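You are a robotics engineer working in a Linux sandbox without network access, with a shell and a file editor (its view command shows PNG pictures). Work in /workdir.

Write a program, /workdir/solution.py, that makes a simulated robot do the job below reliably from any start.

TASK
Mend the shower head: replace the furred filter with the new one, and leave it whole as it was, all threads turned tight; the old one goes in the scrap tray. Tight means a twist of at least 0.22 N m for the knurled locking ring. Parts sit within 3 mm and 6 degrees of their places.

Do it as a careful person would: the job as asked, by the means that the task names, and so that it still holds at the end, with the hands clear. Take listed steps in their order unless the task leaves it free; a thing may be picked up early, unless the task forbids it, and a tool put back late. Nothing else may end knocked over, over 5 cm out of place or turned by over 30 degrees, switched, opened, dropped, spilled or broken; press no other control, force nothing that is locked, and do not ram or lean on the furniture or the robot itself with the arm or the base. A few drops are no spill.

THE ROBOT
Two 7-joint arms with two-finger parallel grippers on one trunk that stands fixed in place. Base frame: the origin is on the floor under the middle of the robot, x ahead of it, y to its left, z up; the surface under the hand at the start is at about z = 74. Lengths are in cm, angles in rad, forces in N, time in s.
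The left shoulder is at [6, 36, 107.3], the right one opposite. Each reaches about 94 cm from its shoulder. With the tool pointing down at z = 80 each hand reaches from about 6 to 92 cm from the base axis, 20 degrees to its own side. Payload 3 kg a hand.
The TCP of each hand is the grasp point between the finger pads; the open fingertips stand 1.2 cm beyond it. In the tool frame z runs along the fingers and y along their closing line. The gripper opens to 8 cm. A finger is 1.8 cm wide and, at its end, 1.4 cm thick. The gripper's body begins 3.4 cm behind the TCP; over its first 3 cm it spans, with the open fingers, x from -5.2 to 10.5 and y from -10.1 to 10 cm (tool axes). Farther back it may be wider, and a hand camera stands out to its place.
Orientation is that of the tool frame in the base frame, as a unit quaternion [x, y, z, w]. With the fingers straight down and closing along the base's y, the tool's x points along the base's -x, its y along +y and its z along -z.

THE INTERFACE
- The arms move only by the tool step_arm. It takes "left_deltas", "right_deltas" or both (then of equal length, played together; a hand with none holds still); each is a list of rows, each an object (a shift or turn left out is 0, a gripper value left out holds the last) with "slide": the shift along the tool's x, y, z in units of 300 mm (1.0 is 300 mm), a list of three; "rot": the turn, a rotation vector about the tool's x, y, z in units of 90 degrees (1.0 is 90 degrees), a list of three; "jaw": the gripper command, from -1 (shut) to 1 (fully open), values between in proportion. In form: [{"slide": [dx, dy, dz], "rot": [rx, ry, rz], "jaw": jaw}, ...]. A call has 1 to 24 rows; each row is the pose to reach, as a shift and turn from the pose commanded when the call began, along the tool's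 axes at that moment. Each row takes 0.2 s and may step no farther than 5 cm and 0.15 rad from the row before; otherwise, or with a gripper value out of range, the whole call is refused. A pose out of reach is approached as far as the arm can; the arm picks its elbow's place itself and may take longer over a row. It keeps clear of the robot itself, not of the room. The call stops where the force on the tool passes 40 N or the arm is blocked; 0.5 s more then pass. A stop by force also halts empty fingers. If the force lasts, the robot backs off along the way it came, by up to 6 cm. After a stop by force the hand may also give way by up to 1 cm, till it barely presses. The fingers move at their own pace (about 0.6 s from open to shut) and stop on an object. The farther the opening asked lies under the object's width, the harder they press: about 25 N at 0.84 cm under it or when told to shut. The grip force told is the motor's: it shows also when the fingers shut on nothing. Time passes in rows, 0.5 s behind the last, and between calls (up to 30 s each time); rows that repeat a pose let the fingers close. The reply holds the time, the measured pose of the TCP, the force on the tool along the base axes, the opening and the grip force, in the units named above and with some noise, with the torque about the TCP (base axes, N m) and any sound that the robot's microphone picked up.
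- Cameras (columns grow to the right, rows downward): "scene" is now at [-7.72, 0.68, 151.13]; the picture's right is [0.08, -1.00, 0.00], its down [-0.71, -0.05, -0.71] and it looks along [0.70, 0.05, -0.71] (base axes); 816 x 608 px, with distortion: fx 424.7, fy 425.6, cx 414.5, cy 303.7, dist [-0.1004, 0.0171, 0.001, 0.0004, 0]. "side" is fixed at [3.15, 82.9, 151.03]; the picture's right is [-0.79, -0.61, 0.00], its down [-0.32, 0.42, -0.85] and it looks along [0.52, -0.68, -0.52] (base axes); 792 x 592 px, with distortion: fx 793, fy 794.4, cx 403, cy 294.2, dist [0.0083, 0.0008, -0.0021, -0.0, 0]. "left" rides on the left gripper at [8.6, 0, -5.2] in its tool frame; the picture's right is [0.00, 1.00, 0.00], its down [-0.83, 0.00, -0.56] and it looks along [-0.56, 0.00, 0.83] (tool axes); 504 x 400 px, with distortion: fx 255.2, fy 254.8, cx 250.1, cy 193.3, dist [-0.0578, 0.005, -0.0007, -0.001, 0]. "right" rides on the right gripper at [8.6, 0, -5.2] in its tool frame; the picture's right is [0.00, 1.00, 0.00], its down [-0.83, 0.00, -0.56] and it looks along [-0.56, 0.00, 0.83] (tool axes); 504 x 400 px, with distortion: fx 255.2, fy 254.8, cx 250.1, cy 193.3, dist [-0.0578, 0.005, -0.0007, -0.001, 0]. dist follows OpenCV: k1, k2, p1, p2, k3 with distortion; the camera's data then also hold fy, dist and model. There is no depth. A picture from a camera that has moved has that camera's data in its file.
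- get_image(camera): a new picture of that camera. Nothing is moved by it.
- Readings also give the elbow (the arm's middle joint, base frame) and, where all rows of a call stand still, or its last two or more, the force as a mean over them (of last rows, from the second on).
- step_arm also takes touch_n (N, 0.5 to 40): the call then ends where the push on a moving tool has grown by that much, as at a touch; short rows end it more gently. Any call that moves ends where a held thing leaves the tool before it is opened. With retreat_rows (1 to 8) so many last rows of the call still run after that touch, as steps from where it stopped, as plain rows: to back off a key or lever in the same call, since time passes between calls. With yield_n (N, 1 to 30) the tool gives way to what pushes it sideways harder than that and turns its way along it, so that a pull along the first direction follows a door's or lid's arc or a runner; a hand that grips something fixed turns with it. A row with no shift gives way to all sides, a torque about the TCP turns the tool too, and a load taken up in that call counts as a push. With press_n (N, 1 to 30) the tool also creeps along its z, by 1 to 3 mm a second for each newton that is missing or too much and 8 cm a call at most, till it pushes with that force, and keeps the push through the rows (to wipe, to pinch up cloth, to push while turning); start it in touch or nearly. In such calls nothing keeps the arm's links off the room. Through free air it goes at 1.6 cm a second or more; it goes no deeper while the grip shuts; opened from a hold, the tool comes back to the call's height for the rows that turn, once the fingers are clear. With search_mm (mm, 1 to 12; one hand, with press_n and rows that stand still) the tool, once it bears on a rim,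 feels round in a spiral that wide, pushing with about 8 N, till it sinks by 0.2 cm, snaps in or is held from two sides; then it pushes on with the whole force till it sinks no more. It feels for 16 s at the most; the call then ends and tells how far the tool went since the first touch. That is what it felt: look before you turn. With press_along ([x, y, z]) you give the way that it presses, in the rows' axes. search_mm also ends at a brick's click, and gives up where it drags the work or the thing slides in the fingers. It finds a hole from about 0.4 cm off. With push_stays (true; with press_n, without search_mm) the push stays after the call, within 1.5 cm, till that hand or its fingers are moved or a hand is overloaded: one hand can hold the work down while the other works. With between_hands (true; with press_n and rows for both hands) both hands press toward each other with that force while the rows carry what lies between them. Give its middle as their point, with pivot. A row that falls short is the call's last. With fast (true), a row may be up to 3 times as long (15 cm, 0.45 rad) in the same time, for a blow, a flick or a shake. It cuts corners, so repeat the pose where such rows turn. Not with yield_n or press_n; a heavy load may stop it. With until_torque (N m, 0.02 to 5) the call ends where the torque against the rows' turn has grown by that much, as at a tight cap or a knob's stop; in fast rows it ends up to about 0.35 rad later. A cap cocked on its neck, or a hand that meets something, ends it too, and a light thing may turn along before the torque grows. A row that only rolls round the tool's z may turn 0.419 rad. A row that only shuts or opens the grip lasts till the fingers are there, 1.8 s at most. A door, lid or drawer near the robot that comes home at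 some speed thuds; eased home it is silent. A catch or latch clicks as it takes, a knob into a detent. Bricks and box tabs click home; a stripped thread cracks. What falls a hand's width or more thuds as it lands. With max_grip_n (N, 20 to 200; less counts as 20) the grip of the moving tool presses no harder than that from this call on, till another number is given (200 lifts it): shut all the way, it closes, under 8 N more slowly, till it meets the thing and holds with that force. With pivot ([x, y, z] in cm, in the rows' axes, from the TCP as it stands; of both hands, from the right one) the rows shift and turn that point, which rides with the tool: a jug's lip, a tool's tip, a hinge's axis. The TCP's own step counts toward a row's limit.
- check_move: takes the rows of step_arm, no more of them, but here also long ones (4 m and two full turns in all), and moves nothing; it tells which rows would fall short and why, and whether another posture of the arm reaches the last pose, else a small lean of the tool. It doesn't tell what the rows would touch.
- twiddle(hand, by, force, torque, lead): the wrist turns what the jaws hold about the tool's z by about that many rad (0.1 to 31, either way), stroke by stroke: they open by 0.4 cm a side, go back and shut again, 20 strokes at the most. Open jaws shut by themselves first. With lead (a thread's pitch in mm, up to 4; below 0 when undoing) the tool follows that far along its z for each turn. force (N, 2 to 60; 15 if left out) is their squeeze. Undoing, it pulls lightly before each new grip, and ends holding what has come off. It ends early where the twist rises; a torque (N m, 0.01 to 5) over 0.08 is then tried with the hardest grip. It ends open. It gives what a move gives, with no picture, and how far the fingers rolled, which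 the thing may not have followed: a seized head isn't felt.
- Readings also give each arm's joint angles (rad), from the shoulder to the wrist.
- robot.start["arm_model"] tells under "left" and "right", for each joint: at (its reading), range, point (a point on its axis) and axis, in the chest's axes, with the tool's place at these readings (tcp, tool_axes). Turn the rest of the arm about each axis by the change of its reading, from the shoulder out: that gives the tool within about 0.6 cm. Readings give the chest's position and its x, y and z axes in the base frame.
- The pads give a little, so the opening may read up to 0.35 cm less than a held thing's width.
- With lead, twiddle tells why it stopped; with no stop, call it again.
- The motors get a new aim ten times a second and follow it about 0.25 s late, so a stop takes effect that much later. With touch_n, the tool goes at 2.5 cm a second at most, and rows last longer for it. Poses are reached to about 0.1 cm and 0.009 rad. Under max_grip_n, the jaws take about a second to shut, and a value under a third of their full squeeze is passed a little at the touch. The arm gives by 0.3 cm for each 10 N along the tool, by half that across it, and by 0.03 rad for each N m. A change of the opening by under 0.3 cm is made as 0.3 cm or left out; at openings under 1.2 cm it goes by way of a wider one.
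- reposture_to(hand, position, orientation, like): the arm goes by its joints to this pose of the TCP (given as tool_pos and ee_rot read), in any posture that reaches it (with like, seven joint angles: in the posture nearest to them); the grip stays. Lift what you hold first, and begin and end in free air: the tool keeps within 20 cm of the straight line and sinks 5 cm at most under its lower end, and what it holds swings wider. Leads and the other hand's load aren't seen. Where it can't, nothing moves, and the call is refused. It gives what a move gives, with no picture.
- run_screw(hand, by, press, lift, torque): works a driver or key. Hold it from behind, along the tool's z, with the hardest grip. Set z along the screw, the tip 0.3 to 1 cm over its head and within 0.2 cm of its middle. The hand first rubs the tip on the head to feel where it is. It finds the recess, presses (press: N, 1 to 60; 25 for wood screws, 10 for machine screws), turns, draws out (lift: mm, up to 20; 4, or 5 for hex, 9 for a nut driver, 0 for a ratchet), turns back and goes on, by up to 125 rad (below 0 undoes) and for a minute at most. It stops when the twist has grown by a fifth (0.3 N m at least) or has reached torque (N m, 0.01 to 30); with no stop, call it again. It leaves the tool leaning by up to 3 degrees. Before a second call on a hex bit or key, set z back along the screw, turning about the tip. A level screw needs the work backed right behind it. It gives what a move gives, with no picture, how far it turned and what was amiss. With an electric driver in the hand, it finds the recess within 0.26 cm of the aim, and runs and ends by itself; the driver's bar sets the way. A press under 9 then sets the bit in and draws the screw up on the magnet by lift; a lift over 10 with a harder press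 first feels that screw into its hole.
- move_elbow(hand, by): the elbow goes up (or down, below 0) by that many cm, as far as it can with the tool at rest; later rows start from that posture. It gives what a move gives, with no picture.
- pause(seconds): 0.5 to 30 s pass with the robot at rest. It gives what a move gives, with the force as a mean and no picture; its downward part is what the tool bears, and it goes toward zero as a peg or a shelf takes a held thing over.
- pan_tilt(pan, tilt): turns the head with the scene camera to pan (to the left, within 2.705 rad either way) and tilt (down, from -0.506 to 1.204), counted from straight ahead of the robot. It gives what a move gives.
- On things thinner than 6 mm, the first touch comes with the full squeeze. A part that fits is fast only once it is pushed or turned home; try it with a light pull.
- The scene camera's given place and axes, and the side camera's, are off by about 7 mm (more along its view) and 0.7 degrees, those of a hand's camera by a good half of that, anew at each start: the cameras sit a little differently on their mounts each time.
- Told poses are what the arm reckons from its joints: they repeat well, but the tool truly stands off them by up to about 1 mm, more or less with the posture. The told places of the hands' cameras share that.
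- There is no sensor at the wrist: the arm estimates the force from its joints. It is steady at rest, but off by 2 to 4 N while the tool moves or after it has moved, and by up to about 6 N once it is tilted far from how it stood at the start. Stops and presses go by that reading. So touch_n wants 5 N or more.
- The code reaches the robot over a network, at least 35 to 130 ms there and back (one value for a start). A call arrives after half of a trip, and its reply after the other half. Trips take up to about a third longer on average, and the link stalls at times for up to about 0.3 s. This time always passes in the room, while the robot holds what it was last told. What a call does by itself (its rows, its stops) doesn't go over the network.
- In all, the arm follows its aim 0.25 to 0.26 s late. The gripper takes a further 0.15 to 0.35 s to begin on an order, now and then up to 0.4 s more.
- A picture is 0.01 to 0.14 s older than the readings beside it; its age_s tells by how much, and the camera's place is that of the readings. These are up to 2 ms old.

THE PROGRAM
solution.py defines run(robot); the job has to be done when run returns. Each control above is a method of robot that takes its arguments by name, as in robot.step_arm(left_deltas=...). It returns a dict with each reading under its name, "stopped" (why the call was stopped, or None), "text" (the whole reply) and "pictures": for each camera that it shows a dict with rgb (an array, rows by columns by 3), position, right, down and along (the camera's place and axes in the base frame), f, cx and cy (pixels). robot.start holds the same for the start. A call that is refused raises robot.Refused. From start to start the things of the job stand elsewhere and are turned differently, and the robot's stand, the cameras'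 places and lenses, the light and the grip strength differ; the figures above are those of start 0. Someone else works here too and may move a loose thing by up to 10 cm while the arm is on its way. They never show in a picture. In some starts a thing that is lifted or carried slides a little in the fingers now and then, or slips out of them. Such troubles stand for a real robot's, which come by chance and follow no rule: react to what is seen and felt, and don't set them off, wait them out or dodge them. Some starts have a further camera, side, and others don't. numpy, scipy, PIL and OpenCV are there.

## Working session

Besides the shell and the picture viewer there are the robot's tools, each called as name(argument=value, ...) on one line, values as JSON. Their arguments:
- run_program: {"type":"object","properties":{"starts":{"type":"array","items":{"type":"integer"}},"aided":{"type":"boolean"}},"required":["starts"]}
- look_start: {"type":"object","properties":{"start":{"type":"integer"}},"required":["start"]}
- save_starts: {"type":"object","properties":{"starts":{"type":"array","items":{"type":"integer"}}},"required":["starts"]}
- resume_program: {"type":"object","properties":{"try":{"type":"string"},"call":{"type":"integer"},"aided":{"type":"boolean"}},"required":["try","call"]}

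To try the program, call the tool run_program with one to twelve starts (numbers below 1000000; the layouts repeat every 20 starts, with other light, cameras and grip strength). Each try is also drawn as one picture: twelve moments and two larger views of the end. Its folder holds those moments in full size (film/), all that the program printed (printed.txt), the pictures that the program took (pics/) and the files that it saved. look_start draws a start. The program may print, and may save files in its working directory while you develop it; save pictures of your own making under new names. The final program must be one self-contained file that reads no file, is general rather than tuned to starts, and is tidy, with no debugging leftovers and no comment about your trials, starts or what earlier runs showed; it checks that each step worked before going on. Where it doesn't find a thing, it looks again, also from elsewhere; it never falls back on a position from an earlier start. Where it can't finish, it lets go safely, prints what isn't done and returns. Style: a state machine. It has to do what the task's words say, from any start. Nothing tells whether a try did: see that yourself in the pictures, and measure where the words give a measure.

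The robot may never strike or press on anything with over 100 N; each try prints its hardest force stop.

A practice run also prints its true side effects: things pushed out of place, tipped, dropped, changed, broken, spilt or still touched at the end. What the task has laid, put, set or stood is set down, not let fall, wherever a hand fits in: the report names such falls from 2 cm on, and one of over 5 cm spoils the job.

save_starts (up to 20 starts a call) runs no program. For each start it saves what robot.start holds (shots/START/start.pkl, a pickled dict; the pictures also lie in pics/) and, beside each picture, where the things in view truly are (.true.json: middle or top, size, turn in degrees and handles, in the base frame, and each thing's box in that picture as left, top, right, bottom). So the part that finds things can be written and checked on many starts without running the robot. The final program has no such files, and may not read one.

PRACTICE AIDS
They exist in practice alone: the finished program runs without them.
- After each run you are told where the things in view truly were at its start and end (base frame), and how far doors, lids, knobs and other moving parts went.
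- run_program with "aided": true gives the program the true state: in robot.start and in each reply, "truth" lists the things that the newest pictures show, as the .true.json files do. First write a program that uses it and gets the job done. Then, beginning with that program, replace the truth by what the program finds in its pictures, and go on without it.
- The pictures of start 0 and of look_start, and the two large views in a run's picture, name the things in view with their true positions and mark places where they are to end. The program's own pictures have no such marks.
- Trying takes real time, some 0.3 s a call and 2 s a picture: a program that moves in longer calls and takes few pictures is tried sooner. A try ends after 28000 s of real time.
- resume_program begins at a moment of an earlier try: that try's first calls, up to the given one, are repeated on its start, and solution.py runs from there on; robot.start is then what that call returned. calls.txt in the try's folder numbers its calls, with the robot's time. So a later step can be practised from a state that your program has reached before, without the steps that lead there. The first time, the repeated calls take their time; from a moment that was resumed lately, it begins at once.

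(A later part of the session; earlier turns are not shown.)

```bash
cd /workdir && cat src/a_vision.py
```

```text
"""Mend the shower head: swap its furred filter for the new one.

The scene camera finds the holder and the trays. The hand cameras are calibrated on the nozzles
of the spray face and then find every part by fitting its outline to the edges in their pictures.
A state machine takes the head apart and builds it up again. Each state looks first and hands over
to the next only when it sees its part in place, so a part that was moved, slid or fell is simply
found and taken again.

Lengths are in cm, angles in rad, places in the base frame.
"""
from collections import Counter, namedtuple
from contextlib import suppress
from enum import Enum
from functools import lru_cache, partial

import cv2
import numpy as np
from scipy.ndimage import map_coordinates, maximum_filter
from scipy.optimize import least_squares
from scipy.spatial.transform import Rotation

UP = np.array([0.0, 0.0, 1.0])
TABLE = 74.0
BODY_TOP = TABLE + 8.0          # the body's rim, on which filter and face stand
SEAL_TOP = BODY_TOP + 0.6
HEAD_TOP = BODY_TOP + 3.4
TRAVEL = TABLE + 16.0           # hand height at which a carried part clears the head
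REACH = 79.5                    # from a shoulder, with the fingers down
NEAR, FAR = 38.0, 75.0          # the range of x from which a hand may look, turned any way

LEAD = 0.2 / (2 * np.pi)        # the ring's rise for each rad
THREAD = 19.2                   # its turn from the thread's mouth to tight
RING_TIGHT = BODY_TOP - 0.1     # height of its middle when tight
STROKE = (-1.7, 0.85)           # the wrist's yaw at both ends of a stroke
AIM_TWIST = 0.42                # N m; both well over what is asked, since the twist is an estimate
TIGHT_TWIST = 0.35
GRIP, HARD_GRIP = 30, 60        # N
STEEP = 0.55                    # a pitch of the hand that needs much room

SURE_FIT = 0.42                 # agreement of an outline with a picture's edges: beyond doubt,
GOOD_FIT = 0.36                 # enough for a part where it is expected,
POOR_FIT = 0.30                 # enough where nothing fits better,
FAIR_FIT = 0.26                 # and enough for a part that must be about there
GOOD_NOZZLES = 0.4
GOOD_PLATE = 0.45
LEVEL = np.radians(6)

Pose = namedtuple('Pose', 'centre axis score')


class Trouble(Exception):
    """A step did not work out; its state may try again."""


# ---------------------------------------------------------------------------------- geometry

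def rot(vector):
    return Rotation.from_rotvec(vector).as_matrix()


def unit(vector):
    return vector / (np.linalg.norm(vector, axis=-1, keepdims=True) + 1e-12)


def at(point, z):
    return np.array([point[0], point[1], z], float)


def apart(a, b):
    """Distance in plan."""
    return np.linalg.norm(np.asarray(a)[..., :2] - np.asarray(b)[..., :2], axis=-1)


def lean(axis):
    return np.arccos(np.clip(axis[..., 2], -1, 1))


def hand(yaw=0.0, pitch=0.0):
    """Tool axes with the fingers down; a positive pitch raises the camera's side."""
    return rot(yaw * UP) @ rot([0, pitch, 0]) @ np.diag([-1.0, 1.0, -1.0])


def circle(axis, count):
    """Unit vectors round an axis."""
    first = unit(np.cross(axis, [0.13, 0.99, 0.02]))
    angles = np.linspace(0, 2 * np.pi, count, endpoint=False)[:, None]
    return np.cos(angles) * first + np.sin(angles) * np.cross(axis, first)


def level_grid(centre, reach, step):
    """Points on the level plane through centre; rows run along x, columns along y."""
    ticks = np.arange(-round(reach / step), round(reach / step) + 1) * step
    return np.stack(np.meshgrid(ticks, ticks, [0.0], indexing='ij'), -1)[:, :, 0] + centre


def blur(image, sigma):
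    return cv2.GaussianBlur(image, (0, 0), sigma)


def peaks(scores, size, count):
    """Indices of the highest local maxima."""
    found = np.argwhere(scores == maximum_filter(scores, size))
    return [tuple(index) for index in found[np.argsort(-scores[tuple(found.T)])[:count]]]


# ---------------------------------------------------------------------------------- pictures

class View:
    """A picture with its camera. mount is the camera's error: a turn and a shift in its own axes."""

    def __init__(self, picture, mount=np.zeros(6)):
        self.told_axes = np.array([picture['right'], picture['down'], picture['along']], float)
        self.told_place = np.array(picture['position'], float)
        self.focal = np.array([picture['f'], picture.get('fy', picture['f'])], float)
        self.middle = np.array([picture['cx'], picture['cy']], float)
        self.distortion = np.array(picture.get('dist', np.zeros(5)), float)
        self.remount(mount)
        self.light = np.log(picture['rgb'].astype(np.float32) + 14.0)
        self.grey = self.light.mean(2)
        self.sharp = self.edge_field()
        self.soft = blur(self.sharp, 1.0)

    def remount(self, mount):
        self.axes = rot(mount[:3]) @ self.told_axes
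        self.place = self.told_place + mount[3:] @ self.told_axes

    def edge_field(self):
        """Each pixel's edge direction as a double-angle vector, of length 1 on a clear edge."""
        smooth = blur(self.light, 0.8)
        gx, gy = (cv2.Sobel(smooth, cv2.CV_32F, *order) / 8 for order in ((1, 0), (0, 1)))
        xx, yy, xy = (gx * gx).mean(2), (gy * gy).mean(2), (gx * gy).mean(2)
        power = xx + yy
        grain = 4 * np.median(power) + 0.008 ** 2
        crest = power / (cv2.dilate(power, np.ones((3, 3), np.uint8)) + 1e-9)
        return np.dstack([xx - yy, 2 * xy]) * (crest / (power + grain))[..., None]

    def project(self, points):
        local = (points - self.place) @ self.axes.T
        depth = np.maximum(local[..., 2], 0.5)
        x, y = np.clip(local[..., 0] / depth, -1.6, 1.6), np.clip(local[..., 1] / depth, -1.6, 1.6)
        k1, k2, p1, p2, k3 = self.distortion
        r2 = x * x + y * y
        gain = 1 + r2 * (k1 + r2 * (k2 + r2 * k3))
        u = x * gain + 2 * p1 * x * y + p2 * (r2 + 2 * x * x)
        v = y * gain + p1 * (r2 + 2 * y * y) + 2 * p2 * x * y
        return np.stack([u, v], -1) * self.focal + self.middle

    @staticmethod
    def pick(image, pixels):
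        rows = pixels.reshape(-1, pixels.shape[-2], 2).astype(np.float32)
        return cv2.remap(image, rows, None, cv2.INTER_LINEAR).reshape(pixels.shape[:-1] + image.shape[2:])

    def sample(self, image, points):
        return self.pick(image, self.project(points))

    def colour(self, points):
        """Log colour at the points, counted from the table's colour round them."""
        middle = points.reshape(-1, 3).mean(0)
        table = self.sample(self.light, level_grid(at(middle, TABLE), 25, 1)).reshape(-1, 3)
        table = table[table.any(1)]
        grey = table.mean(1, keepdims=True)
        return self.sample(self.light, points) - np.median(table - grey, 0) - np.median(grey)

    def agreement(self, field, points, tangents, weights):
        """How well the picture's edges run along the tangents, for each set of points."""
        pixels = self.project(points)
        along = unit(self.project(points + 0.02 * tangents) - pixels)
        u, v = along[..., 0], along[..., 1]
        seen = self.pick(field, pixels)
        return (seen[..., 0] * (v * v - u * u) - 2 * seen[..., 1] * u * v) @ weights / weights.sum()


# ---------------------------------------------------------------------------------- holder and trays

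Plate = namedtuple('Plate', 'name size floor rim tint')
HOLDER = Plate('holder', (12.0, 10.0), TABLE + 1.8, TABLE + 1.8, (-3.0, 0.0, 3.0))
SPARES = Plate('spares tray', (16.0, 14.0), TABLE + 0.4, TABLE + 1.2, (-3.0, 0.0, 3.0))
SCRAP = Plate('scrap tray', (15.0, 13.0), TABLE + 0.4, TABLE + 2.5, (2.0, -2.0, 0.0))


class Footprint:
    """Where a plate lies."""

    def __init__(self, plate, centre, yaw):
        self.plate, self.centre, self.yaw = plate, centre, yaw

    def outside(self, points):
        """How far the points lie outside the plate's outline; below 0 within it."""
        local = (points - self.centre) @ rot(self.yaw * UP)
        return (np.abs(local[..., :2]) - np.array(self.plate.size) / 2).max(-1)


def bare_table(colour):
    """Mask of what has the table's hue and about its brightness."""
    colour = blur(colour, 1.5)
    grey = colour.mean(2)
    return (np.abs(colour - grey[..., None]).max(2) < 0.08) & (np.abs(grey) < 0.45)


def find_plate(view, plate, near, reach, besides=()):
    """Match a rectangle of the plate's colour. The leaflet behind the work shows such shapes too,
    so the nearer of two alike wins."""
    step, half = 0.25, 52
    grid = level_grid(at(near, TABLE), reach + half * step, step)
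    tint = np.minimum(*(view.colour(grid + rise * UP) @ plate.tint for rise in (0, plate.rim - TABLE)))
    tinted = np.float32(np.clip(tint - 0.2, 0, 1))
    for other in besides:
        tinted[other.outside(grid) < 0.5] = 0
    places = grid[half:-half, half:-half]
    best, footprint = -np.inf, None
    for yaw in np.radians(np.arange(0, 180, 4)):
        outside = Footprint(plate, np.zeros(3), yaw).outside(level_grid(np.zeros(3), half * step, step))
        within, border = (outside < 0) & (outside > -3), (outside > 0.3) & (outside < 2)
        scores = cv2.matchTemplate(tinted, np.float32(within / within.sum() - border / border.sum()), cv2.TM_CCORR)
        ranks = np.where(scores > GOOD_PLATE, scores - 0.015 * places[..., 0], -np.inf)
        index = np.unravel_index(ranks.argmax(), ranks.shape)
        if ranks[index] > best:
            best, footprint = ranks[index], Footprint(plate, places[index], yaw)
    return footprint


# ---------------------------------------------------------------------------------- nozzles

Nozzles = namedtuple('Nozzles', 'score centre turn pixels good')


def nozzle_pattern(turn):
    return np.array([[radius * np.cos(angle), radius * np.sin(angle), 0.0]
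                     for radius, count in ((0.5, 6), (1.1, 12), (1.72, 18))
                     for angle in turn + np.arange(count) * 2 * np.pi / count])


def find_nozzles(view, near, reach, scales=(0.96, 1.0, 1.04)):
    """Match the pattern of dark nozzles on a level spray face, then centre on each of them."""
    step, half = 0.04, 50
    grid = level_grid(near, reach + 2.2, step)
    plan = view.sample(view.grey, grid)
    dark = blur(plan, 0.2 / step) - blur(plan, 0.07 / step)
    spots = np.tanh(dark / 0.12)
    ticks = np.arange(-half, half + 1) * step
    matches = []
    for scale in scales:
        for turn in np.radians(np.arange(0, 60, 4)):
            pattern = nozzle_pattern(turn) * scale
            gx, gy = (np.exp(-(ticks[:, None] - pattern[:, i]) ** 2 / (2 * 0.09 ** 2)) for i in (0, 1))
            dots = (gx @ gy.T).astype(np.float32)
            scores = cv2.matchTemplate(spots, dots - blur(dots, 0.18 / step), cv2.TM_CCORR_NORMED)
            _, score, _, (column, row) = cv2.minMaxLoc(scores)
            matches.append((score, row, column, turn, scale))
    score, row, column, turn, scale = max(matches)
    centre = grid[row + half, column + half]
    expected = (nozzle_pattern(turn) * scale + centre - grid[0, 0])[:, :2] / step
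    window = level_grid(np.zeros(3), 4, 1).reshape(-1, 3)[:, :2]
    found = expected
    for _ in range(8):
        patch = map_coordinates(dark, (found[:, None] + window).transpose(2, 0, 1), order=1, mode='nearest')
        weights = np.maximum(patch, 0) ** 2 * np.exp(-(window ** 2).sum(1) / 18)
        found = found + weights @ window / (weights.sum(1, keepdims=True) + 1e-9)
    strength = map_coordinates(dark, found.T, order=1, mode='nearest')
    good = (strength > 0.4 * np.median(strength)) & (apart(found, expected) * step < 0.2)
    points = np.c_[found * step, np.zeros(len(found))] + grid[0, 0]
    return Nozzles(score, centre, turn, view.project(points), good)


def solve_mount(sightings):
    """The camera's mount error and the middle of the face's top, from (view, nozzles) pairs."""
    first = sightings[0][1]

    def errors(unknown):
        mount, top, spin, tip = unknown[:6], unknown[6:9], unknown[9], unknown[10:]
        rows = [(top[2:] - first.centre[2]) / 0.03, mount[:3] / 0.007, mount[3:] / 0.5, tip / 0.02]
        for view, nozzles in sightings:
            view.remount(mount)
            turn = first.turn + round((nozzles.turn - first.turn) / (np.pi / 3)) * np.pi / 3
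            points = nozzle_pattern(turn + spin) @ rot([*tip, 0]).T + top
            rows.append((view.project(points) - nozzles.pixels)[nozzles.good].ravel() / 2)
        return np.concatenate(rows)

    solved = least_squares(errors, np.r_[np.zeros(6), first.centre, np.zeros(3)],
                           x_scale=np.repeat([0.01, 0.3, 0.3, 0.01], 3))
    if np.sqrt(np.mean(solved.fun ** 2)) > 1.0:
        raise Trouble('the views of the nozzles do not agree')
    return solved.x[:6], solved.x[6:9]


# ---------------------------------------------------------------------------------- round parts

class Solid:
    """A body of revolution about its middle: its sections as (radius, height) polygons, the rims
    (radius, height, weight) that show as edges, its wall (radius, low, high, weight) and the weight
    of the knurls along that wall."""
    CELL = 0.04

    def __init__(self, sections, rims, wall, knurls=0.0):
        self.sections, self.rims, self.wall, self.knurls = sections, rims, wall, knurls
        filled = np.zeros((400, 100), np.uint8)
        for section in sections:
            cv2.fillPoly(filled, [np.int32(np.round(np.array(section) / self.CELL + [0, 200]))], 1)
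        self.filled = cv2.erode(filled, np.ones((3, 3), np.uint8))

    def joined(self, other, height):
        """This solid, partly hidden by another on its axis."""
        shifted = [np.array(section) + [0, height] for section in other.sections]
        return Solid(self.sections + shifted, self.rims, self.wall)

    def edges(self, eye, axis, spacing):
        """Points, tangents and weights of the edges that show from eye, counted from the middle."""
        lines = []
        for radius, height, weight in self.rims:
            out = circle(axis, int(2 * np.pi * radius / spacing))
            lines.append((radius * out + height * axis, np.cross(axis, out), np.full(len(out), weight)))
        radius, low, high, weight = self.wall
        if self.knurls:
            out = circle(axis, int(2 * np.pi * radius / spacing))
            lines.append((radius * out, axis + 0 * out, self.knurls * np.maximum(out @ unit(eye), 0)))
        across = eye - (eye @ axis) * axis
        sine = radius / max(np.linalg.norm(across), 1e-6)
        heights = np.arange(low + spacing / 2, high, spacing)[:, None]
        for side in (-1, 1) if sine < 0.8 else ():
            out = sine * unit(across) + side * np.sqrt(1 - sine ** 2) * np.cross(axis, unit(across))
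            lines.append((radius * out + heights * axis, axis + 0 * heights, np.full(len(heights), weight)))
        points, tangents, weights = map(np.concatenate, zip(*lines))
        rays = unit(eye - points)
        paths = points[:, None] + rays[:, None] * np.arange(0.15, 7, 0.15)[:, None]
        z = paths @ axis
        r = np.sqrt(np.maximum((paths ** 2).sum(-1) - z ** 2, 0))
        cells = np.clip(z / self.CELL + 200.5, 0, 399).astype(int), np.minimum(r / self.CELL + 0.5, 99).astype(int)
        shows = ~self.filled[cells].any(1)
        weights = weights * np.linalg.norm(np.cross(tangents, rays), axis=1)
        return points[shows], tangents[shows], weights[shows]

    def scan(self, view, near, axis, reach, count):
        """The best places of the solid on the level plane round near."""
        grid = level_grid(near, reach, min(2.2 * np.linalg.norm(view.place - near) / view.focal[0], 0.25))
        scores = np.zeros(grid.shape[:2])
        for i in range(0, len(grid), 25):
            for j in range(0, len(grid), 25):
                tile = grid[i:i + 25, j:j + 25]
                points, tangents, weights = self.edges(view.place - tile.mean((0, 1)), axis, 0.5)
                scores[i:i + 25, j:j + 25] = view.agreement(view.soft, tile[:, :, None] + points, tangents, weights)
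        return [Pose(grid[index], axis, scores[index]) for index in peaks(scores, 7, count)]

    def refine(self, views, pose, shifts, turns=()):
        """Improve a pose by ever smaller random mixes of the given shifts and turns. Of three
        views the worst is left out, as the solid may be hidden there."""
        motions = np.array([[*shift, 0, 0, 0] for shift in shifts] + [[0, 0, 0, *turn] for turn in turns])
        centre, axis, _ = pose
        chance = np.random.default_rng(0)
        for narrowing in range(8):
            moves = chance.normal(size=(240, len(motions))) @ motions * 0.66 ** narrowing
            moves[0] = 0
            spins = rot(moves[:, 3:]).transpose(0, 2, 1)
            scores = []
            for view in views:
                points, tangents, weights = self.edges(view.place - centre, axis, 0.25)
                scores.append(view.agreement(view.soft if narrowing < 2 else view.sharp,
                                             points @ spins + centre + moves[:, None, :3], tangents @ spins, weights))
            scores = np.sort(scores, 0)[-2:].mean(0)
            move = moves[np.argsort(-scores)[:5]].mean(0)
            centre, axis = centre + move[:3], rot(move[3:]) @ axis
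        return Pose(centre, axis, scores.max())


SIDEWAYS = 0.15 * np.eye(3)[:2]
ANY_SHIFT = 0.15 * np.eye(3)
ANY_TURN = 0.1 * np.eye(3)

BODY = Solid([[(0, -1.0), (2.44, -1.0), (2.44, 0), (1.82, 0), (1.8, 0.6), (1.53, 0.6), (1.53, 0), (0, 0)]],
             [(2.43, 0, 1.0), (1.84, 0.1, 0.8), (1.8, 0.56, 0.8), (1.53, 0.6, 0.8), (2.46, -0.94, 1.0)],
             (2.45, -0.94, 0, 1.0))
PLAIN_FILTER = Solid([[(0, -1.4), (1.38, -1.4), (1.5, -1.28), (1.5, 1.22), (1.32, 1.4), (0, 1.4)]],
                     [(1.5, 1.22, 1.0), (1.5, -1.28, 1.0)], (1.5, -1.28, 1.22, 1.0))
MESHED_FILTER = Solid(PLAIN_FILTER.sections, PLAIN_FILTER.rims + [(1.19, 1.4, 1.0)], PLAIN_FILTER.wall)
CAP = Solid([[(1.85, -1.7), (2.42, -1.7), (2.42, -1.35), (2.23, -1.35), (2.23, 1.5), (2.03, 1.69), (0, 1.69),
              (0, 1.2), (1.85, 1.2)]],
            [(2.03, 1.69, 1.0), (2.23, 1.5, 0.7), (2.23, -1.35, 1.0), (2.42, -1.35, 0.5), (2.42, -1.7, 0.5),
             (1.85, -1.7, 1.0)], (2.23, -1.35, 1.5, 1.0))
COLLAR = Solid([[(2.5, -0.85), (2.85, -0.85), (2.85, 0.85), (2.23, 0.85), (2.23, 0.43), (2.5, 0.43)]],
               [(2.23, 0.85, 1.0), (2.85, 0.84, 0.7), (2.83, -0.82, 0.6), (2.5, -0.85, 1.0), (2.22, 0.43, 0.5),
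                (2.84, 0.44, 0.6)], (2.86, -0.85, 0.85, 0.7), knurls=3.0)


class Part:
    """A loose part: its shape alone and on the head, the height of its middle there, how far it
    slides on to get there, and how far over its middle the fingers take it."""

    def __init__(self, name, solid, seated, seat, entry, grip):
        self.name, self.solid, self.seated = name, solid, seated
        self.seat, self.entry, self.grip = seat, entry, grip
        self.width = 2 * solid.wall[0]
        self.radius, self.half = np.abs(solid.sections[0]).max(0)

    def depth(self, axis):
        """From its middle down to its lowest point."""
        return self.half * np.abs(axis[..., 2]) + self.radius * np.sin(lean(axis))

    def settles(self, on_side):
        """The lean up to which it safely drops square when it is let go."""
        return 0.55 * np.where(on_side, np.arctan2(self.half, self.radius), np.arctan2(self.radius, self.half))


STEM = Part('body', BODY, BODY, BODY_TOP, 0.0, 0.0)
OLD = Part('furred filter', PLAIN_FILTER, PLAIN_FILTER.joined(BODY, -1.4), BODY_TOP + 1.4, 0.6, 0.8)
NEW = Part('new filter', MESHED_FILTER, MESHED_FILTER.joined(BODY, -1.4), BODY_TOP + 1.4, 0.6, 0.8)
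FACE = Part('spray face', CAP, CAP.joined(BODY, -1.7), BODY_TOP + 1.7, 2.8, 1.1)
RING = Part('locking ring', COLLAR, COLLAR.joined(CAP, 1.2).joined(BODY, -0.5), BODY_TOP + 0.5, 3.75, 0.6)


def has_colour(view, part, pose):
    """Whether the colour there fits the part: the furred filter is brown, the new one and the face
    are grey, and the ring mirrors anything."""
    out = circle(unit(view.place - pose.centre), 24)
    red, green, blue = view.colour(pose.centre + np.vstack([0.4 * out, 0.8 * out, 1.2 * out])).T
    brown = np.percentile(green - blue, 85) > 0.14
    return part is RING or (brown if part is OLD else not brown and abs(np.median(red - blue)) < 0.22)


def shows_mesh(view, pose):
    """Whether the filter's end along its axis bears the mesh: a dark disc in a pale rim."""
    out = circle(pose.axis, 36)
    disc, rim = (view.sample(view.grey, pose.centre + 1.4 * pose.axis + radius * out) for radius in (0.98, 1.29))
    return np.median(rim - disc) > 0.07


def flipped(pose):
    return pose._replace(axis=-pose.axis)


def is_upright(view, part, solid, pose):
    """Whether what was fitted as the upright part is that part, and right way up."""
    if pose.score < GOOD_FIT:
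        return False
    if part in (OLD, NEW):
        return has_colour(view, part, pose) and (part is OLD or shows_mesh(view, pose))
    if part is FACE:
        return find_nozzles(view, pose.centre + part.half * UP, 0.4).score > GOOD_NOZZLES
    return pose.score > solid.refine([view], flipped(pose), SIDEWAYS).score


def stands_level(view, solid, pose, rise, tilt):
    """Whether the fit keeps its height and its lean within these bounds once they are left free."""
    free = solid.refine([view], pose, ANY_SHIFT, ANY_TURN)
    return abs(free.centre[2] - pose.centre[2]) < rise and lean(free.axis) < tilt


def fit_upright(view, solid, near, reach):
    """Poses of the upright solid with its middle at near's height, the best first."""
    return best_first(solid.refine([view], pose, SIDEWAYS) for pose in solid.scan(view, near, UP, reach, 4))


def sight_head(view, top, near, reach):
    """Where a picture shows the head, going by the part that is now its top; None if nowhere."""
    if top is FACE:
        found, good = find_nozzles(view, at(near, HEAD_TOP), reach), GOOD_NOZZLES
    else:
        found, good = fit_upright(view, top.seated, at(near, top.seat), reach)[0], GOOD_FIT
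    return found.centre if found.score > good else None


def best_first(poses):
    return sorted(poses, key=lambda pose: -pose.score)


def fit_lying(views, part, floor_point, is_borne):
    """The part's best pose near a point of the surface that it lies on, whichever way up, among
    those in which something would bear it; None if there is none."""
    axes = [UP, -UP] + [np.cos(tilt) * UP + np.sin(tilt) * out
                        for tilt, count in ((20, 6), (45, 12), (68, 16), (90, 24), (112, 16), (135, 12), (160, 6))
                        for tilt in [np.radians(tilt)] for out in circle(UP, count)]
    poses = []
    for view in views:
        rough = [part.solid.scan(view, floor_point + part.depth(axis) * UP, axis, 3.0, 1)[0] for axis in axes]
        poses += [part.solid.refine(views, pose, [*ANY_SHIFT, unit(pose.centre - view.place)], ANY_TURN)
                  for pose in best_first(rough)[:5]]
    poses = [pose for pose in poses if is_borne(pose) and sum(has_colour(view, part, pose) for view in views) >= 2]
    if not poses:
        return None
    best = best_first(poses)[0]
    best = best_first(part.solid.refine(views, pose, ANY_SHIFT, ANY_TURN) for pose in (best, flipped(best)))[0]
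    if part is NEW:
        view, end = max(((view, end) for view in views for end in (best, flipped(best))),
                        key=lambda pair: unit(pair[0].place - best.centre) @ pair[1].axis)
        best = end if shows_mesh(view, end) else flipped(end)
    return best
```

```bash
cd /workdir && sed -n 1,420p src/b_job.py
```

```text
# ---------------------------------------------------------------------------------- arms

Grasp = namedtuple('Grasp', 'position axes')        # a pose of the hand


class Load(namedtuple('Load', 'part centre axis')):
    """A part between the fingers, in the tool's frame."""

    @classmethod
    def of(cls, part, pose, grasp):
        return cls(part, grasp.axes.T @ (pose.centre - grasp.position), grasp.axes.T @ pose.axis)

    @property
    def width(self):
        return 2 * self.part.half if abs(self.axis[1]) > 0.7 else self.part.width


@lru_cache
def gripper_points(width):
    """Points, in the tool's frame, that outline the gripper as it closes on a part of this width."""
    def box(xs, ys, zs):
        ticks = [np.linspace(low, high, int((high - low) / 1.5) + 2) for low, high in (xs, ys, zs)]
        return np.stack(np.meshgrid(*ticks), -1).reshape(-1, 3)

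    inner = width / 2
    finger = np.vstack([box((-0.9, 0.9), (inner, inner + 2.5), (-0.6, 1.2)),
                        box((-1.1, 1.1), (inner, inner + 3.7), (-3.4, -1.6))])
    return np.vstack([finger, finger * [1, -1, 1],
                      box((-2.6, 2.6), (-10.1, 10.1), (-6.4, -3.4)),
                      box((-5.2, 10.5), (-2.4, 2.4), (-6.4, -3.4)),
                      box((-5.2, 5.2), (-5.0, 5.0), (-26.0, -8.0))])


class Arm:
    """One arm with its gripper and camera. position and axes are the pose last commanded."""

    def __init__(self, robot, side):
        self.robot, self.side = robot, side
        self.sign = 1 if side == 'left' else -1
        self.shoulder = np.array([6.0, 36.0 * self.sign, 107.3])
        self.home = np.array([42.0, 42.0 * self.sign, TABLE + 30])
        self.mount = np.zeros(6)
        self.load = None
        self.tried = []             # poses that have not worked for the step at hand
        self.read(robot.start)
        self.position, self.axes = self.tool, self.tool_axes
        self.first_joints = self.joints

    def read(self, reply):
        self.joints = np.array(reply[f'{self.side}_joint angles'], float)
        self.tool = np.array(reply[f'{self.side}_tool_pos'], float)
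        self.tool_axes = Rotation.from_quat(reply[f'{self.side}_ee_rot']).as_matrix()
        self.opening = reply[f'{self.side}_gripper_width']
        self.squeeze = reply[f'{self.side}_finger_force']
        self.twist = reply[f'{self.side}_moment'][2]

    @property
    def yaw(self):
        return np.arctan2(-self.tool_axes[0, 1], self.tool_axes[1, 1])

    def holds(self, width):
        return abs(self.opening - width) < 0.5 and self.squeeze > 5

    def carries(self):
        return self.load is not None and self.holds(self.load.width)

    def is_wound_up(self):
        """Whether wide turns of the empty hand have left the shoulder far from its first posture."""
        return self.load is None and np.abs(self.joints - self.first_joints)[[0, 2]].max() > 1.4

    def within_reach(self, point):
        """The nearest place over which the hand can stand."""
        distance = apart(point, self.shoulder)
        return at(self.shoulder + (point - self.shoulder) * min(1, REACH / distance), point[2])

    def row(self, position, axes):
        return dict(slide=list(self.axes.T @ (position - self.position) / 30),
                    rot=list(Rotation.from_matrix(self.axes.T @ axes).as_rotvec() / (np.pi / 2)))

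    def choose(self, poses, approach):
        """The first pose, unlike those already tried, that the arm can reach from above and then
        from so far back along the fingers; None if there is none."""
        for pose in poses:
            if any(np.abs(pose.axes - axes).max() < 0.2 and apart(pose.position, position) < 2
                   for position, axes in self.tried):
                continue
            self.tried.append(pose)
            before = pose.position - approach * pose.axes[:, 2]
            rows = [self.row(position, pose.axes) for position in (at(before, TRAVEL), before, pose.position)]
            if 'every row is in reach' in self.robot.check_move(**{f'{self.side}_deltas': rows})['text']:
                return pose
        self.tried.clear()
        return None

    def play(self, rows, **options):
        reply = self.robot.step_arm(**{f'{self.side}_deltas': rows}, **options)
        self.read(reply)
        return reply['stopped']

    def move(self, position=None, axes=None, stride=4.0, turn=0.13, rest=0, **options):
        """Go straight to a pose in rows of at most stride and turn. Returns whether a touch or a
        twist that the options ask for ended the move."""
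        position = self.position if position is None else np.array(position, float)
        axes = self.axes if axes is None else axes
        while True:
            shift = self.axes.T @ (position - self.position)
            twist = Rotation.from_matrix(self.axes.T @ axes).as_rotvec()
            if turn > 0.15:
                twist[:2] = 0       # only rows that just roll may be this long
            needed = max(1, int(np.ceil(max(np.linalg.norm(shift) / stride, np.linalg.norm(twist) / turn))))
            shares = np.arange(1, min(needed, 24 - rest) + 1) / needed
            stopped = self.play([dict(slide=list(shift * share / 30), rot=list(twist * share / (np.pi / 2)))
                                 for share in [*shares, *[shares[-1]] * rest]], **options)
            self.position = self.position + self.axes @ shift * shares[-1]
            self.axes = self.axes @ rot(twist * shares[-1])
            short = np.linalg.norm(self.tool - self.position)
            if stopped or 'press_n' in options or short > 0.4:
                self.position, self.axes = self.tool, self.tool_axes
            elif not options and turn <= 0.15:
                self.position = self.position + 0.25 * (self.tool - self.position)
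                drift = Rotation.from_matrix(self.tool_axes @ self.axes.T).as_rotvec()
                self.axes = rot(0.25 * drift) @ self.axes
            if self.load and (not self.carries() or 'left the tool' in str(stopped)):
                raise Trouble(f'the {self.load.part.name} left the fingers')
            if stopped and not options:
                raise Trouble(f'the {self.side} arm was stopped: {stopped}')
            if not stopped and 'press_n' not in options and short > (1.0 if position[2] < TRAVEL else 5.0):
                raise Trouble(f'the {self.side} arm falls short by {short:.0f} cm')
            if stopped or shares[-1] == 1:
                return bool(stopped)

    def rise(self, height=TRAVEL):
        if self.position[2] < height - 0.3:
            self.move(at(self.position, height), stride=1.5 if self.load else 3.0)

    def travel(self, position, axes=hand()):
        """Up, across and down, by way of the middle of the wrist's range if the turn is long."""
        self.rise(max(TRAVEL, min(position[2], TRAVEL + 4)))
        if abs(np.arctan2(-axes[0, 1], axes[1, 1]) - self.yaw) > 3.0:
            self.move(axes=hand())
        self.move(at(position, max(position[2], TRAVEL)), axes)
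        if position[2] < TRAVEL and self.move(position, stride=2.5, touch_n=12):
            raise Trouble(f'the {self.side} hand met something on its way down')

    def go_home(self):
        if self.is_wound_up():
            with suppress(Trouble):
                self.rise(self.home[2])
            self.read(self.robot.reposture_to(hand=self.side, position=list(self.home), orientation=[0, 1, 0, 0],
                                              like=list(self.first_joints)))
            self.position, self.axes = self.tool, self.tool_axes
        elif np.linalg.norm(self.position - self.home) > 1:
            self.travel(self.home)

    def open(self, width=8.0):
        self.load = None
        self.play([dict(jaw=min(width / 4 - 1, 1.0))])

    def shut(self, force=GRIP):
        self.play([dict(jaw=-1.0)], max_grip_n=force)

    def look(self):
        return View(self.robot.get_image(camera=self.side)['pictures'][self.side], self.mount)

    def look_over(self, point, height=TRAVEL, yaw=0.0):
        self.travel(self.within_reach(at(point, height)), hand(yaw))
        return self.look()

    def held_pose(self):
        return Pose(self.tool + self.tool_axes @ self.load.centre, self.tool_axes @ self.load.axis, 1.0)

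    def measure_load(self, view, solid):
        """See how the held part sits between the fingers, in which it may have slid."""
        x, y, z = self.tool_axes.T
        held = self.held_pose()
        pose = max((solid.refine([view], held._replace(centre=held.centre - slid * UP),
                                 [0.12 * x, 0.05 * y, 0.2 * z], [0.05 * y]) for slid in (0, 0.5, 1.0)),
                   key=lambda pose: pose.score)
        if pose.score < FAIR_FIT:
            raise Trouble(f'the {self.load.part.name} sits askew in the fingers')
        self.load = self.load._replace(centre=self.tool_axes.T @ (pose.centre - self.tool),
                                       axis=self.tool_axes.T @ pose.axis)
        return pose


# ---------------------------------------------------------------------------------- the bench

class Bench:
    """What stands on the table, and the grasps and places that this leaves free."""
    AREA = level_grid(np.array([60.0, 0.0, TABLE]), 55, 0.5)
    PITCHES = np.arange(-12, 24) * 0.05
    PITCHED = np.array([hand(0, pitch) for pitch in PITCHES])

    def __init__(self):
        self.plates = {}            # plate: footprint
        self.places = {}            # part: where its middle was last seen or let go
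        self.head = None            # the head's axis, at the height of the body's rim
        self.scene_error = np.zeros(3)
        self.first_view = None      # the scene camera's, before anything was moved
        self.room = None            # distance from what is not bare table

    def record(self, view):
        self.first_view = view
        self.room = 0.5 * cv2.distanceTransform(np.uint8(bare_table(view.colour(self.AREA))), cv2.DIST_L2, 3)

    def changes(self, view, near):
        """Places within reach at which the scene camera shows a lone patch that it did not at first,
        the clearest and nearest first."""
        grid = self.AREA + 1.5 * UP
        changed = np.float32(np.abs(blur(view.colour(grid) - self.first_view.colour(grid), 0.7)).max(2) > 0.1)
        around = np.float32(np.abs(apart(level_grid(np.zeros(3), 7, 0.5), np.zeros(3)) - 5.75) < 1.25)
        patches = blur(changed, 3.0) - 2 * cv2.filter2D(changed, -1, around / around.sum())
        places = self.AREA - self.scene_error
        return cheapest_first((apart(places[index], near) - 60 * patches[index], places[index])
                              for index in peaks(patches, 11, 20)
                              if patches[index] > 0.25 and NEAR - 14 < places[index][0] < FAR + 12)

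    def suspects(self, part, view):
        """Points of surfaces on which a lost part may lie: where it was last, where the scene has
        changed, and where the head hides the table."""
        last, away = self.places[part], unit(at(self.head - view.place, 0))
        hidden = [self.head + distance * away for distance in (4.5, 10.0)]
        known = [self.head, *hidden, *(place for other, place in self.places.items() if other is not part)]
        changes = [place for place in self.changes(view, last) if apart(place, known).min() > 3.5]
        first = self.head + 1.0 * UP if apart(last, self.head) < 4 else self.surface(last)
        return [first] + [self.surface(point) for point in changes[:5] + hidden]

    def move_head(self, centre):
        self.plates[HOLDER].centre = at(centre, TABLE)
        for part, place in self.places.items():
            if self.head is not None and self.on_head(place):
                self.places[part] = at(centre, place[2])
        self.head = at(centre, BODY_TOP)

    def on_head(self, centre):
        return apart(centre, self.head) < 3.0 and centre[2] > BODY_TOP - 1.5

    def is_seated(self, part, pose):
        return self.on_head(pose.centre) and pose.centre[2] < part.seat + 0.3 and lean(pose.axis) < LEVEL

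    def surface(self, point):
        """The point of the table or of a plate that lies under this one."""
        floors = [plate.floor for plate, footprint in self.plates.items() if footprint.outside(point) < 0]
        return at(point, max([TABLE] + floors))

    def bears(self, part, pose):
        """Whether the part would rest on something in this pose."""
        low = pose.centre[2] - part.depth(pose.axis)
        return self.on_head(pose.centre) or TABLE - 0.6 < low < self.surface(pose.centre)[2] + 1.5

    def heights(self, points, besides):
        """Height of whatever stands under each point, with a margin, apart from one part."""
        heights = np.where(apart(points, self.head) < 2.8, SEAL_TOP + 0.15, TABLE)
        for plate, footprint in self.plates.items():
            outside = footprint.outside(points)
            heights = np.maximum(heights, np.where(outside < -0.7, plate.floor, plate.rim) * (outside < 0.25))
        for part, place in self.places.items():
            if part is not besides:
                heights = np.maximum(heights, (place[2] + part.half + 0.5) * (apart(points, place) < part.radius + 0.4))
        return heights

    def clearance(self, grasp, load):
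        """How far the gripper stays over everything else as it takes or leaves a part."""
        points = gripper_points(load.width) @ grasp.axes.T + grasp.position
        points = np.vstack([points, points - 3 * grasp.axes[:, 2]])
        return (points[:, 2] - self.heights(points, load.part)).min()

    def overreach(self, grasp, load):
        """How far the gripper goes into the room that the slanted leaflet behind the work may take up."""
        x, _, z = (gripper_points(load.width) @ grasp.axes.T + grasp.position).T
        foot = max(FAR - 2, self.head[0] + 8, grasp.position[0] + load.part.radius)
        return max((x - foot - 0.73 * (z - TABLE)).max(), 0)

    def free_spots(self, part):
        """Places on the bare table in front of the head, clear of the other parts, the best first."""
        spots = self.AREA[::5, ::5].reshape(-1, 3) - self.scene_error
        room = np.minimum(self.room[::5, ::5].ravel(), apart(spots, self.head) - 8.0)
        for footprint in self.plates.values():
            room = np.minimum(room, footprint.outside(spots))
        for other, place in self.places.items():
            if other is not part:
                room = np.minimum(room, apart(spots, place) - 5.0)
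        wanted = np.array([min(self.head[0] - 16, 50), 0.5 * self.head[1] + 3])
        cost = (apart(spots, wanted) + 10 * np.maximum(7.0 - room, 0) + 5 * np.maximum(41 - spots[:, 0], 0)
                + 100 * (spots[:, 0] > self.head[0] - 6))
        return spots[np.argsort(cost)[:16]]

    def tilts(self, load):
        """Ways to let go of a held part so that it settles square: (cost, the hand's pitch, its
        height), the best first. Upright is best, then on its side, from where it can be stood up."""
        part, axes, rises = load.part, self.PITCHED @ load.axis, self.PITCHED[:, 2]
        quarters = np.round(lean(axes) / (np.pi / 2))
        misses = np.abs(lean(axes) - quarters * np.pi / 2)
        heights = part.depth(axes) - rises @ load.centre
        good = (misses < part.settles(quarters == 1)) & (heights + (gripper_points(load.width) @ rises.T).min(0) > 0.15)
        costs = 10 * quarters * (part is not OLD) + 4 * misses + 0.2 * np.abs(self.PITCHES)
        return sorted(zip(costs[good], self.PITCHES[good], heights[good]))

    def rests(self, load, spots, side):
        """Free poses in which to set a held part down, the best first. A steeply pitched hand leans
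        to its arm's own side, and a part left on its side should not point away from the robot."""
        options = []
        for cost, pitch, height in self.tilts(load):
            for yaw in (0, 0.8, -0.8, 1.3, -1.3, 1.7, -1.7):
                axes = hand(yaw, pitch)
                awkward = abs(yaw - 1.3 * side * (pitch > STEEP)) + 10 * max(axes[0] @ load.axis - 0.3, 0)
                for rank, spot in enumerate(spots):
                    pose = Grasp(at(spot - axes @ load.centre, spot[2] + height), axes)
                    options.append((cost + 0.5 * awkward + 0.05 * rank, pose))
        return (pose for pose in cheapest_first(options) if self.clearance(pose, load) > 0.05)

    def grasps(self, part, pose):
        """Free grasps of a part, across it or by its ends, the best first: those from which it can
        be set down upright, then those with the hand most nearly straight."""
        options = []
        for yaw in np.arange(-7, 8) * 0.25:
            closing = hand(yaw)[:, 1]
            along = closing @ pose.axis
            by_ends = abs(along) > 0.95
            if abs(along) > 0.35 and not by_ends:
                continue
            closing = np.sign(along) * pose.axis if by_ends else unit(closing - along * pose.axis)
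            under = unit(closing[2] * closing - UP)
            for pitch in np.arange(-7, 12) * 0.1:
                z = rot(pitch * closing) @ under
                inward = (part.radius - 1.1) * z if by_ends else np.sign(z @ pose.axis) * part.grip * pose.axis
                for back in (0.0, 0.3, 0.6):
                    grasp = Grasp(pose.centre - inward - back * z, np.c_[np.cross(closing, z), closing, z])
                    load = Load.of(part, pose, grasp)
                    tilts, gap = self.tilts(load), self.clearance(grasp, load)
                    awkward = 0.3 * abs(yaw) + abs(pitch) + 25 * (abs(pitch) > STEEP) + 3 * abs(closing[2])
                    if tilts and gap > 0.05:
                        risky = 2 * back + 3 * max(0.25 - gap, 0) + 3 * self.overreach(grasp, load)
                        options.append((tilts[0][0] + awkward + risky, grasp))
        return cheapest_first(options)


def cheapest_first(options):
    return [option for _, option in sorted(options, key=lambda pair: pair[0])]


# ---------------------------------------------------------------------------------- the job

class State(Enum):
    SURVEY = 'find the head and the trays'
    CALIBRATE = 'measure the head with the hand cameras'
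    UNSCREW = 'unscrew the locking ring'
    REMOVE_RING = 'set the locking ring aside'
    REMOVE_FACE = 'set the spray face aside'
    SCRAP_FILTER = 'put the furred filter in the scrap tray'
    FIT_FILTER = 'fit the new filter'
    FIT_FACE = 'fit the spray face'
    FIT_RING = 'put the locking ring on'
    TIGHTEN = 'turn the locking ring tight'
    INSPECT = 'check the closed head'
    DONE = 'done'


class Job:
    """The state machine. Each state is a method that returns the next state."""
    MOST_VISITS = 14

    def __init__(self, robot):
        self.robot = robot
        self.left, self.right = Arm(robot, 'left'), Arm(robot, 'right')
        self.bench = Bench()
        self.engaged = THREAD       # how far the ring is screwed on
        self.scrapped = False       # whether the furred filter was set down in its tray
        self.vain_searches = 0

    def run(self):
        state, visits = State.SURVEY, Counter()
        while state is not State.DONE and visits[state] < self.MOST_VISITS and self.vain_searches < 3:
            visits[state] += 1
            following = self.attempt(state.value, getattr(self, state.name.lower()))
            if following is None:
                self.let_go()
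            state = following or state
        for arm in (self.left, self.right):
            self.attempt('draw the hands back', arm.go_home)
        states = list(State)
        undone = [later.value for later in states[states.index(state):-1]]
        print('Not done: ' + '; '.join(undone) + '.' if undone else 'The shower head is mended.')

    def attempt(self, aim, step, *arguments, **options):
        """What a step returns, or None after trouble."""
        try:
            return step(*arguments, **options)
        except (Trouble, self.robot.Refused) as trouble:
            print(f'While trying to {aim}: {trouble}.')
            return None

    # ------------------------------------------------------------------ states

    def survey(self):
        bench = self.bench
        view = self.find_plates()
        bench.record(view)
        bench.move_head(bench.plates[HOLDER].centre)
        bench.places = {part: at(bench.head, part.seat) for part in (OLD, FACE, RING)}
        return State.CALIBRATE

    def calibrate(self):
        bench = self.bench
        seen = bench.head
        for arm in (self.right, self.left):
            self.use(arm)
            top, sightings = at(bench.head, HEAD_TOP), []
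            for yaw, rise in ((0, 12), (0, 4.6), (0.9, 4.6), (-1.7, 10), (-1.7, 4.6)):
                view = arm.look_over(top, HEAD_TOP + rise, yaw * arm.sign)
                nozzles = find_nozzles(view, top, 4 if sightings else 12, np.linspace(0.88, 1.12, 9))
                if nozzles.score > GOOD_NOZZLES:
                    top = nozzles.centre
                    sightings.append((view, nozzles))
                elif not sightings:
                    print('The spray face is not where the scene camera showed it.')
                    return State.SURVEY
            if len(sightings) < 4:
```

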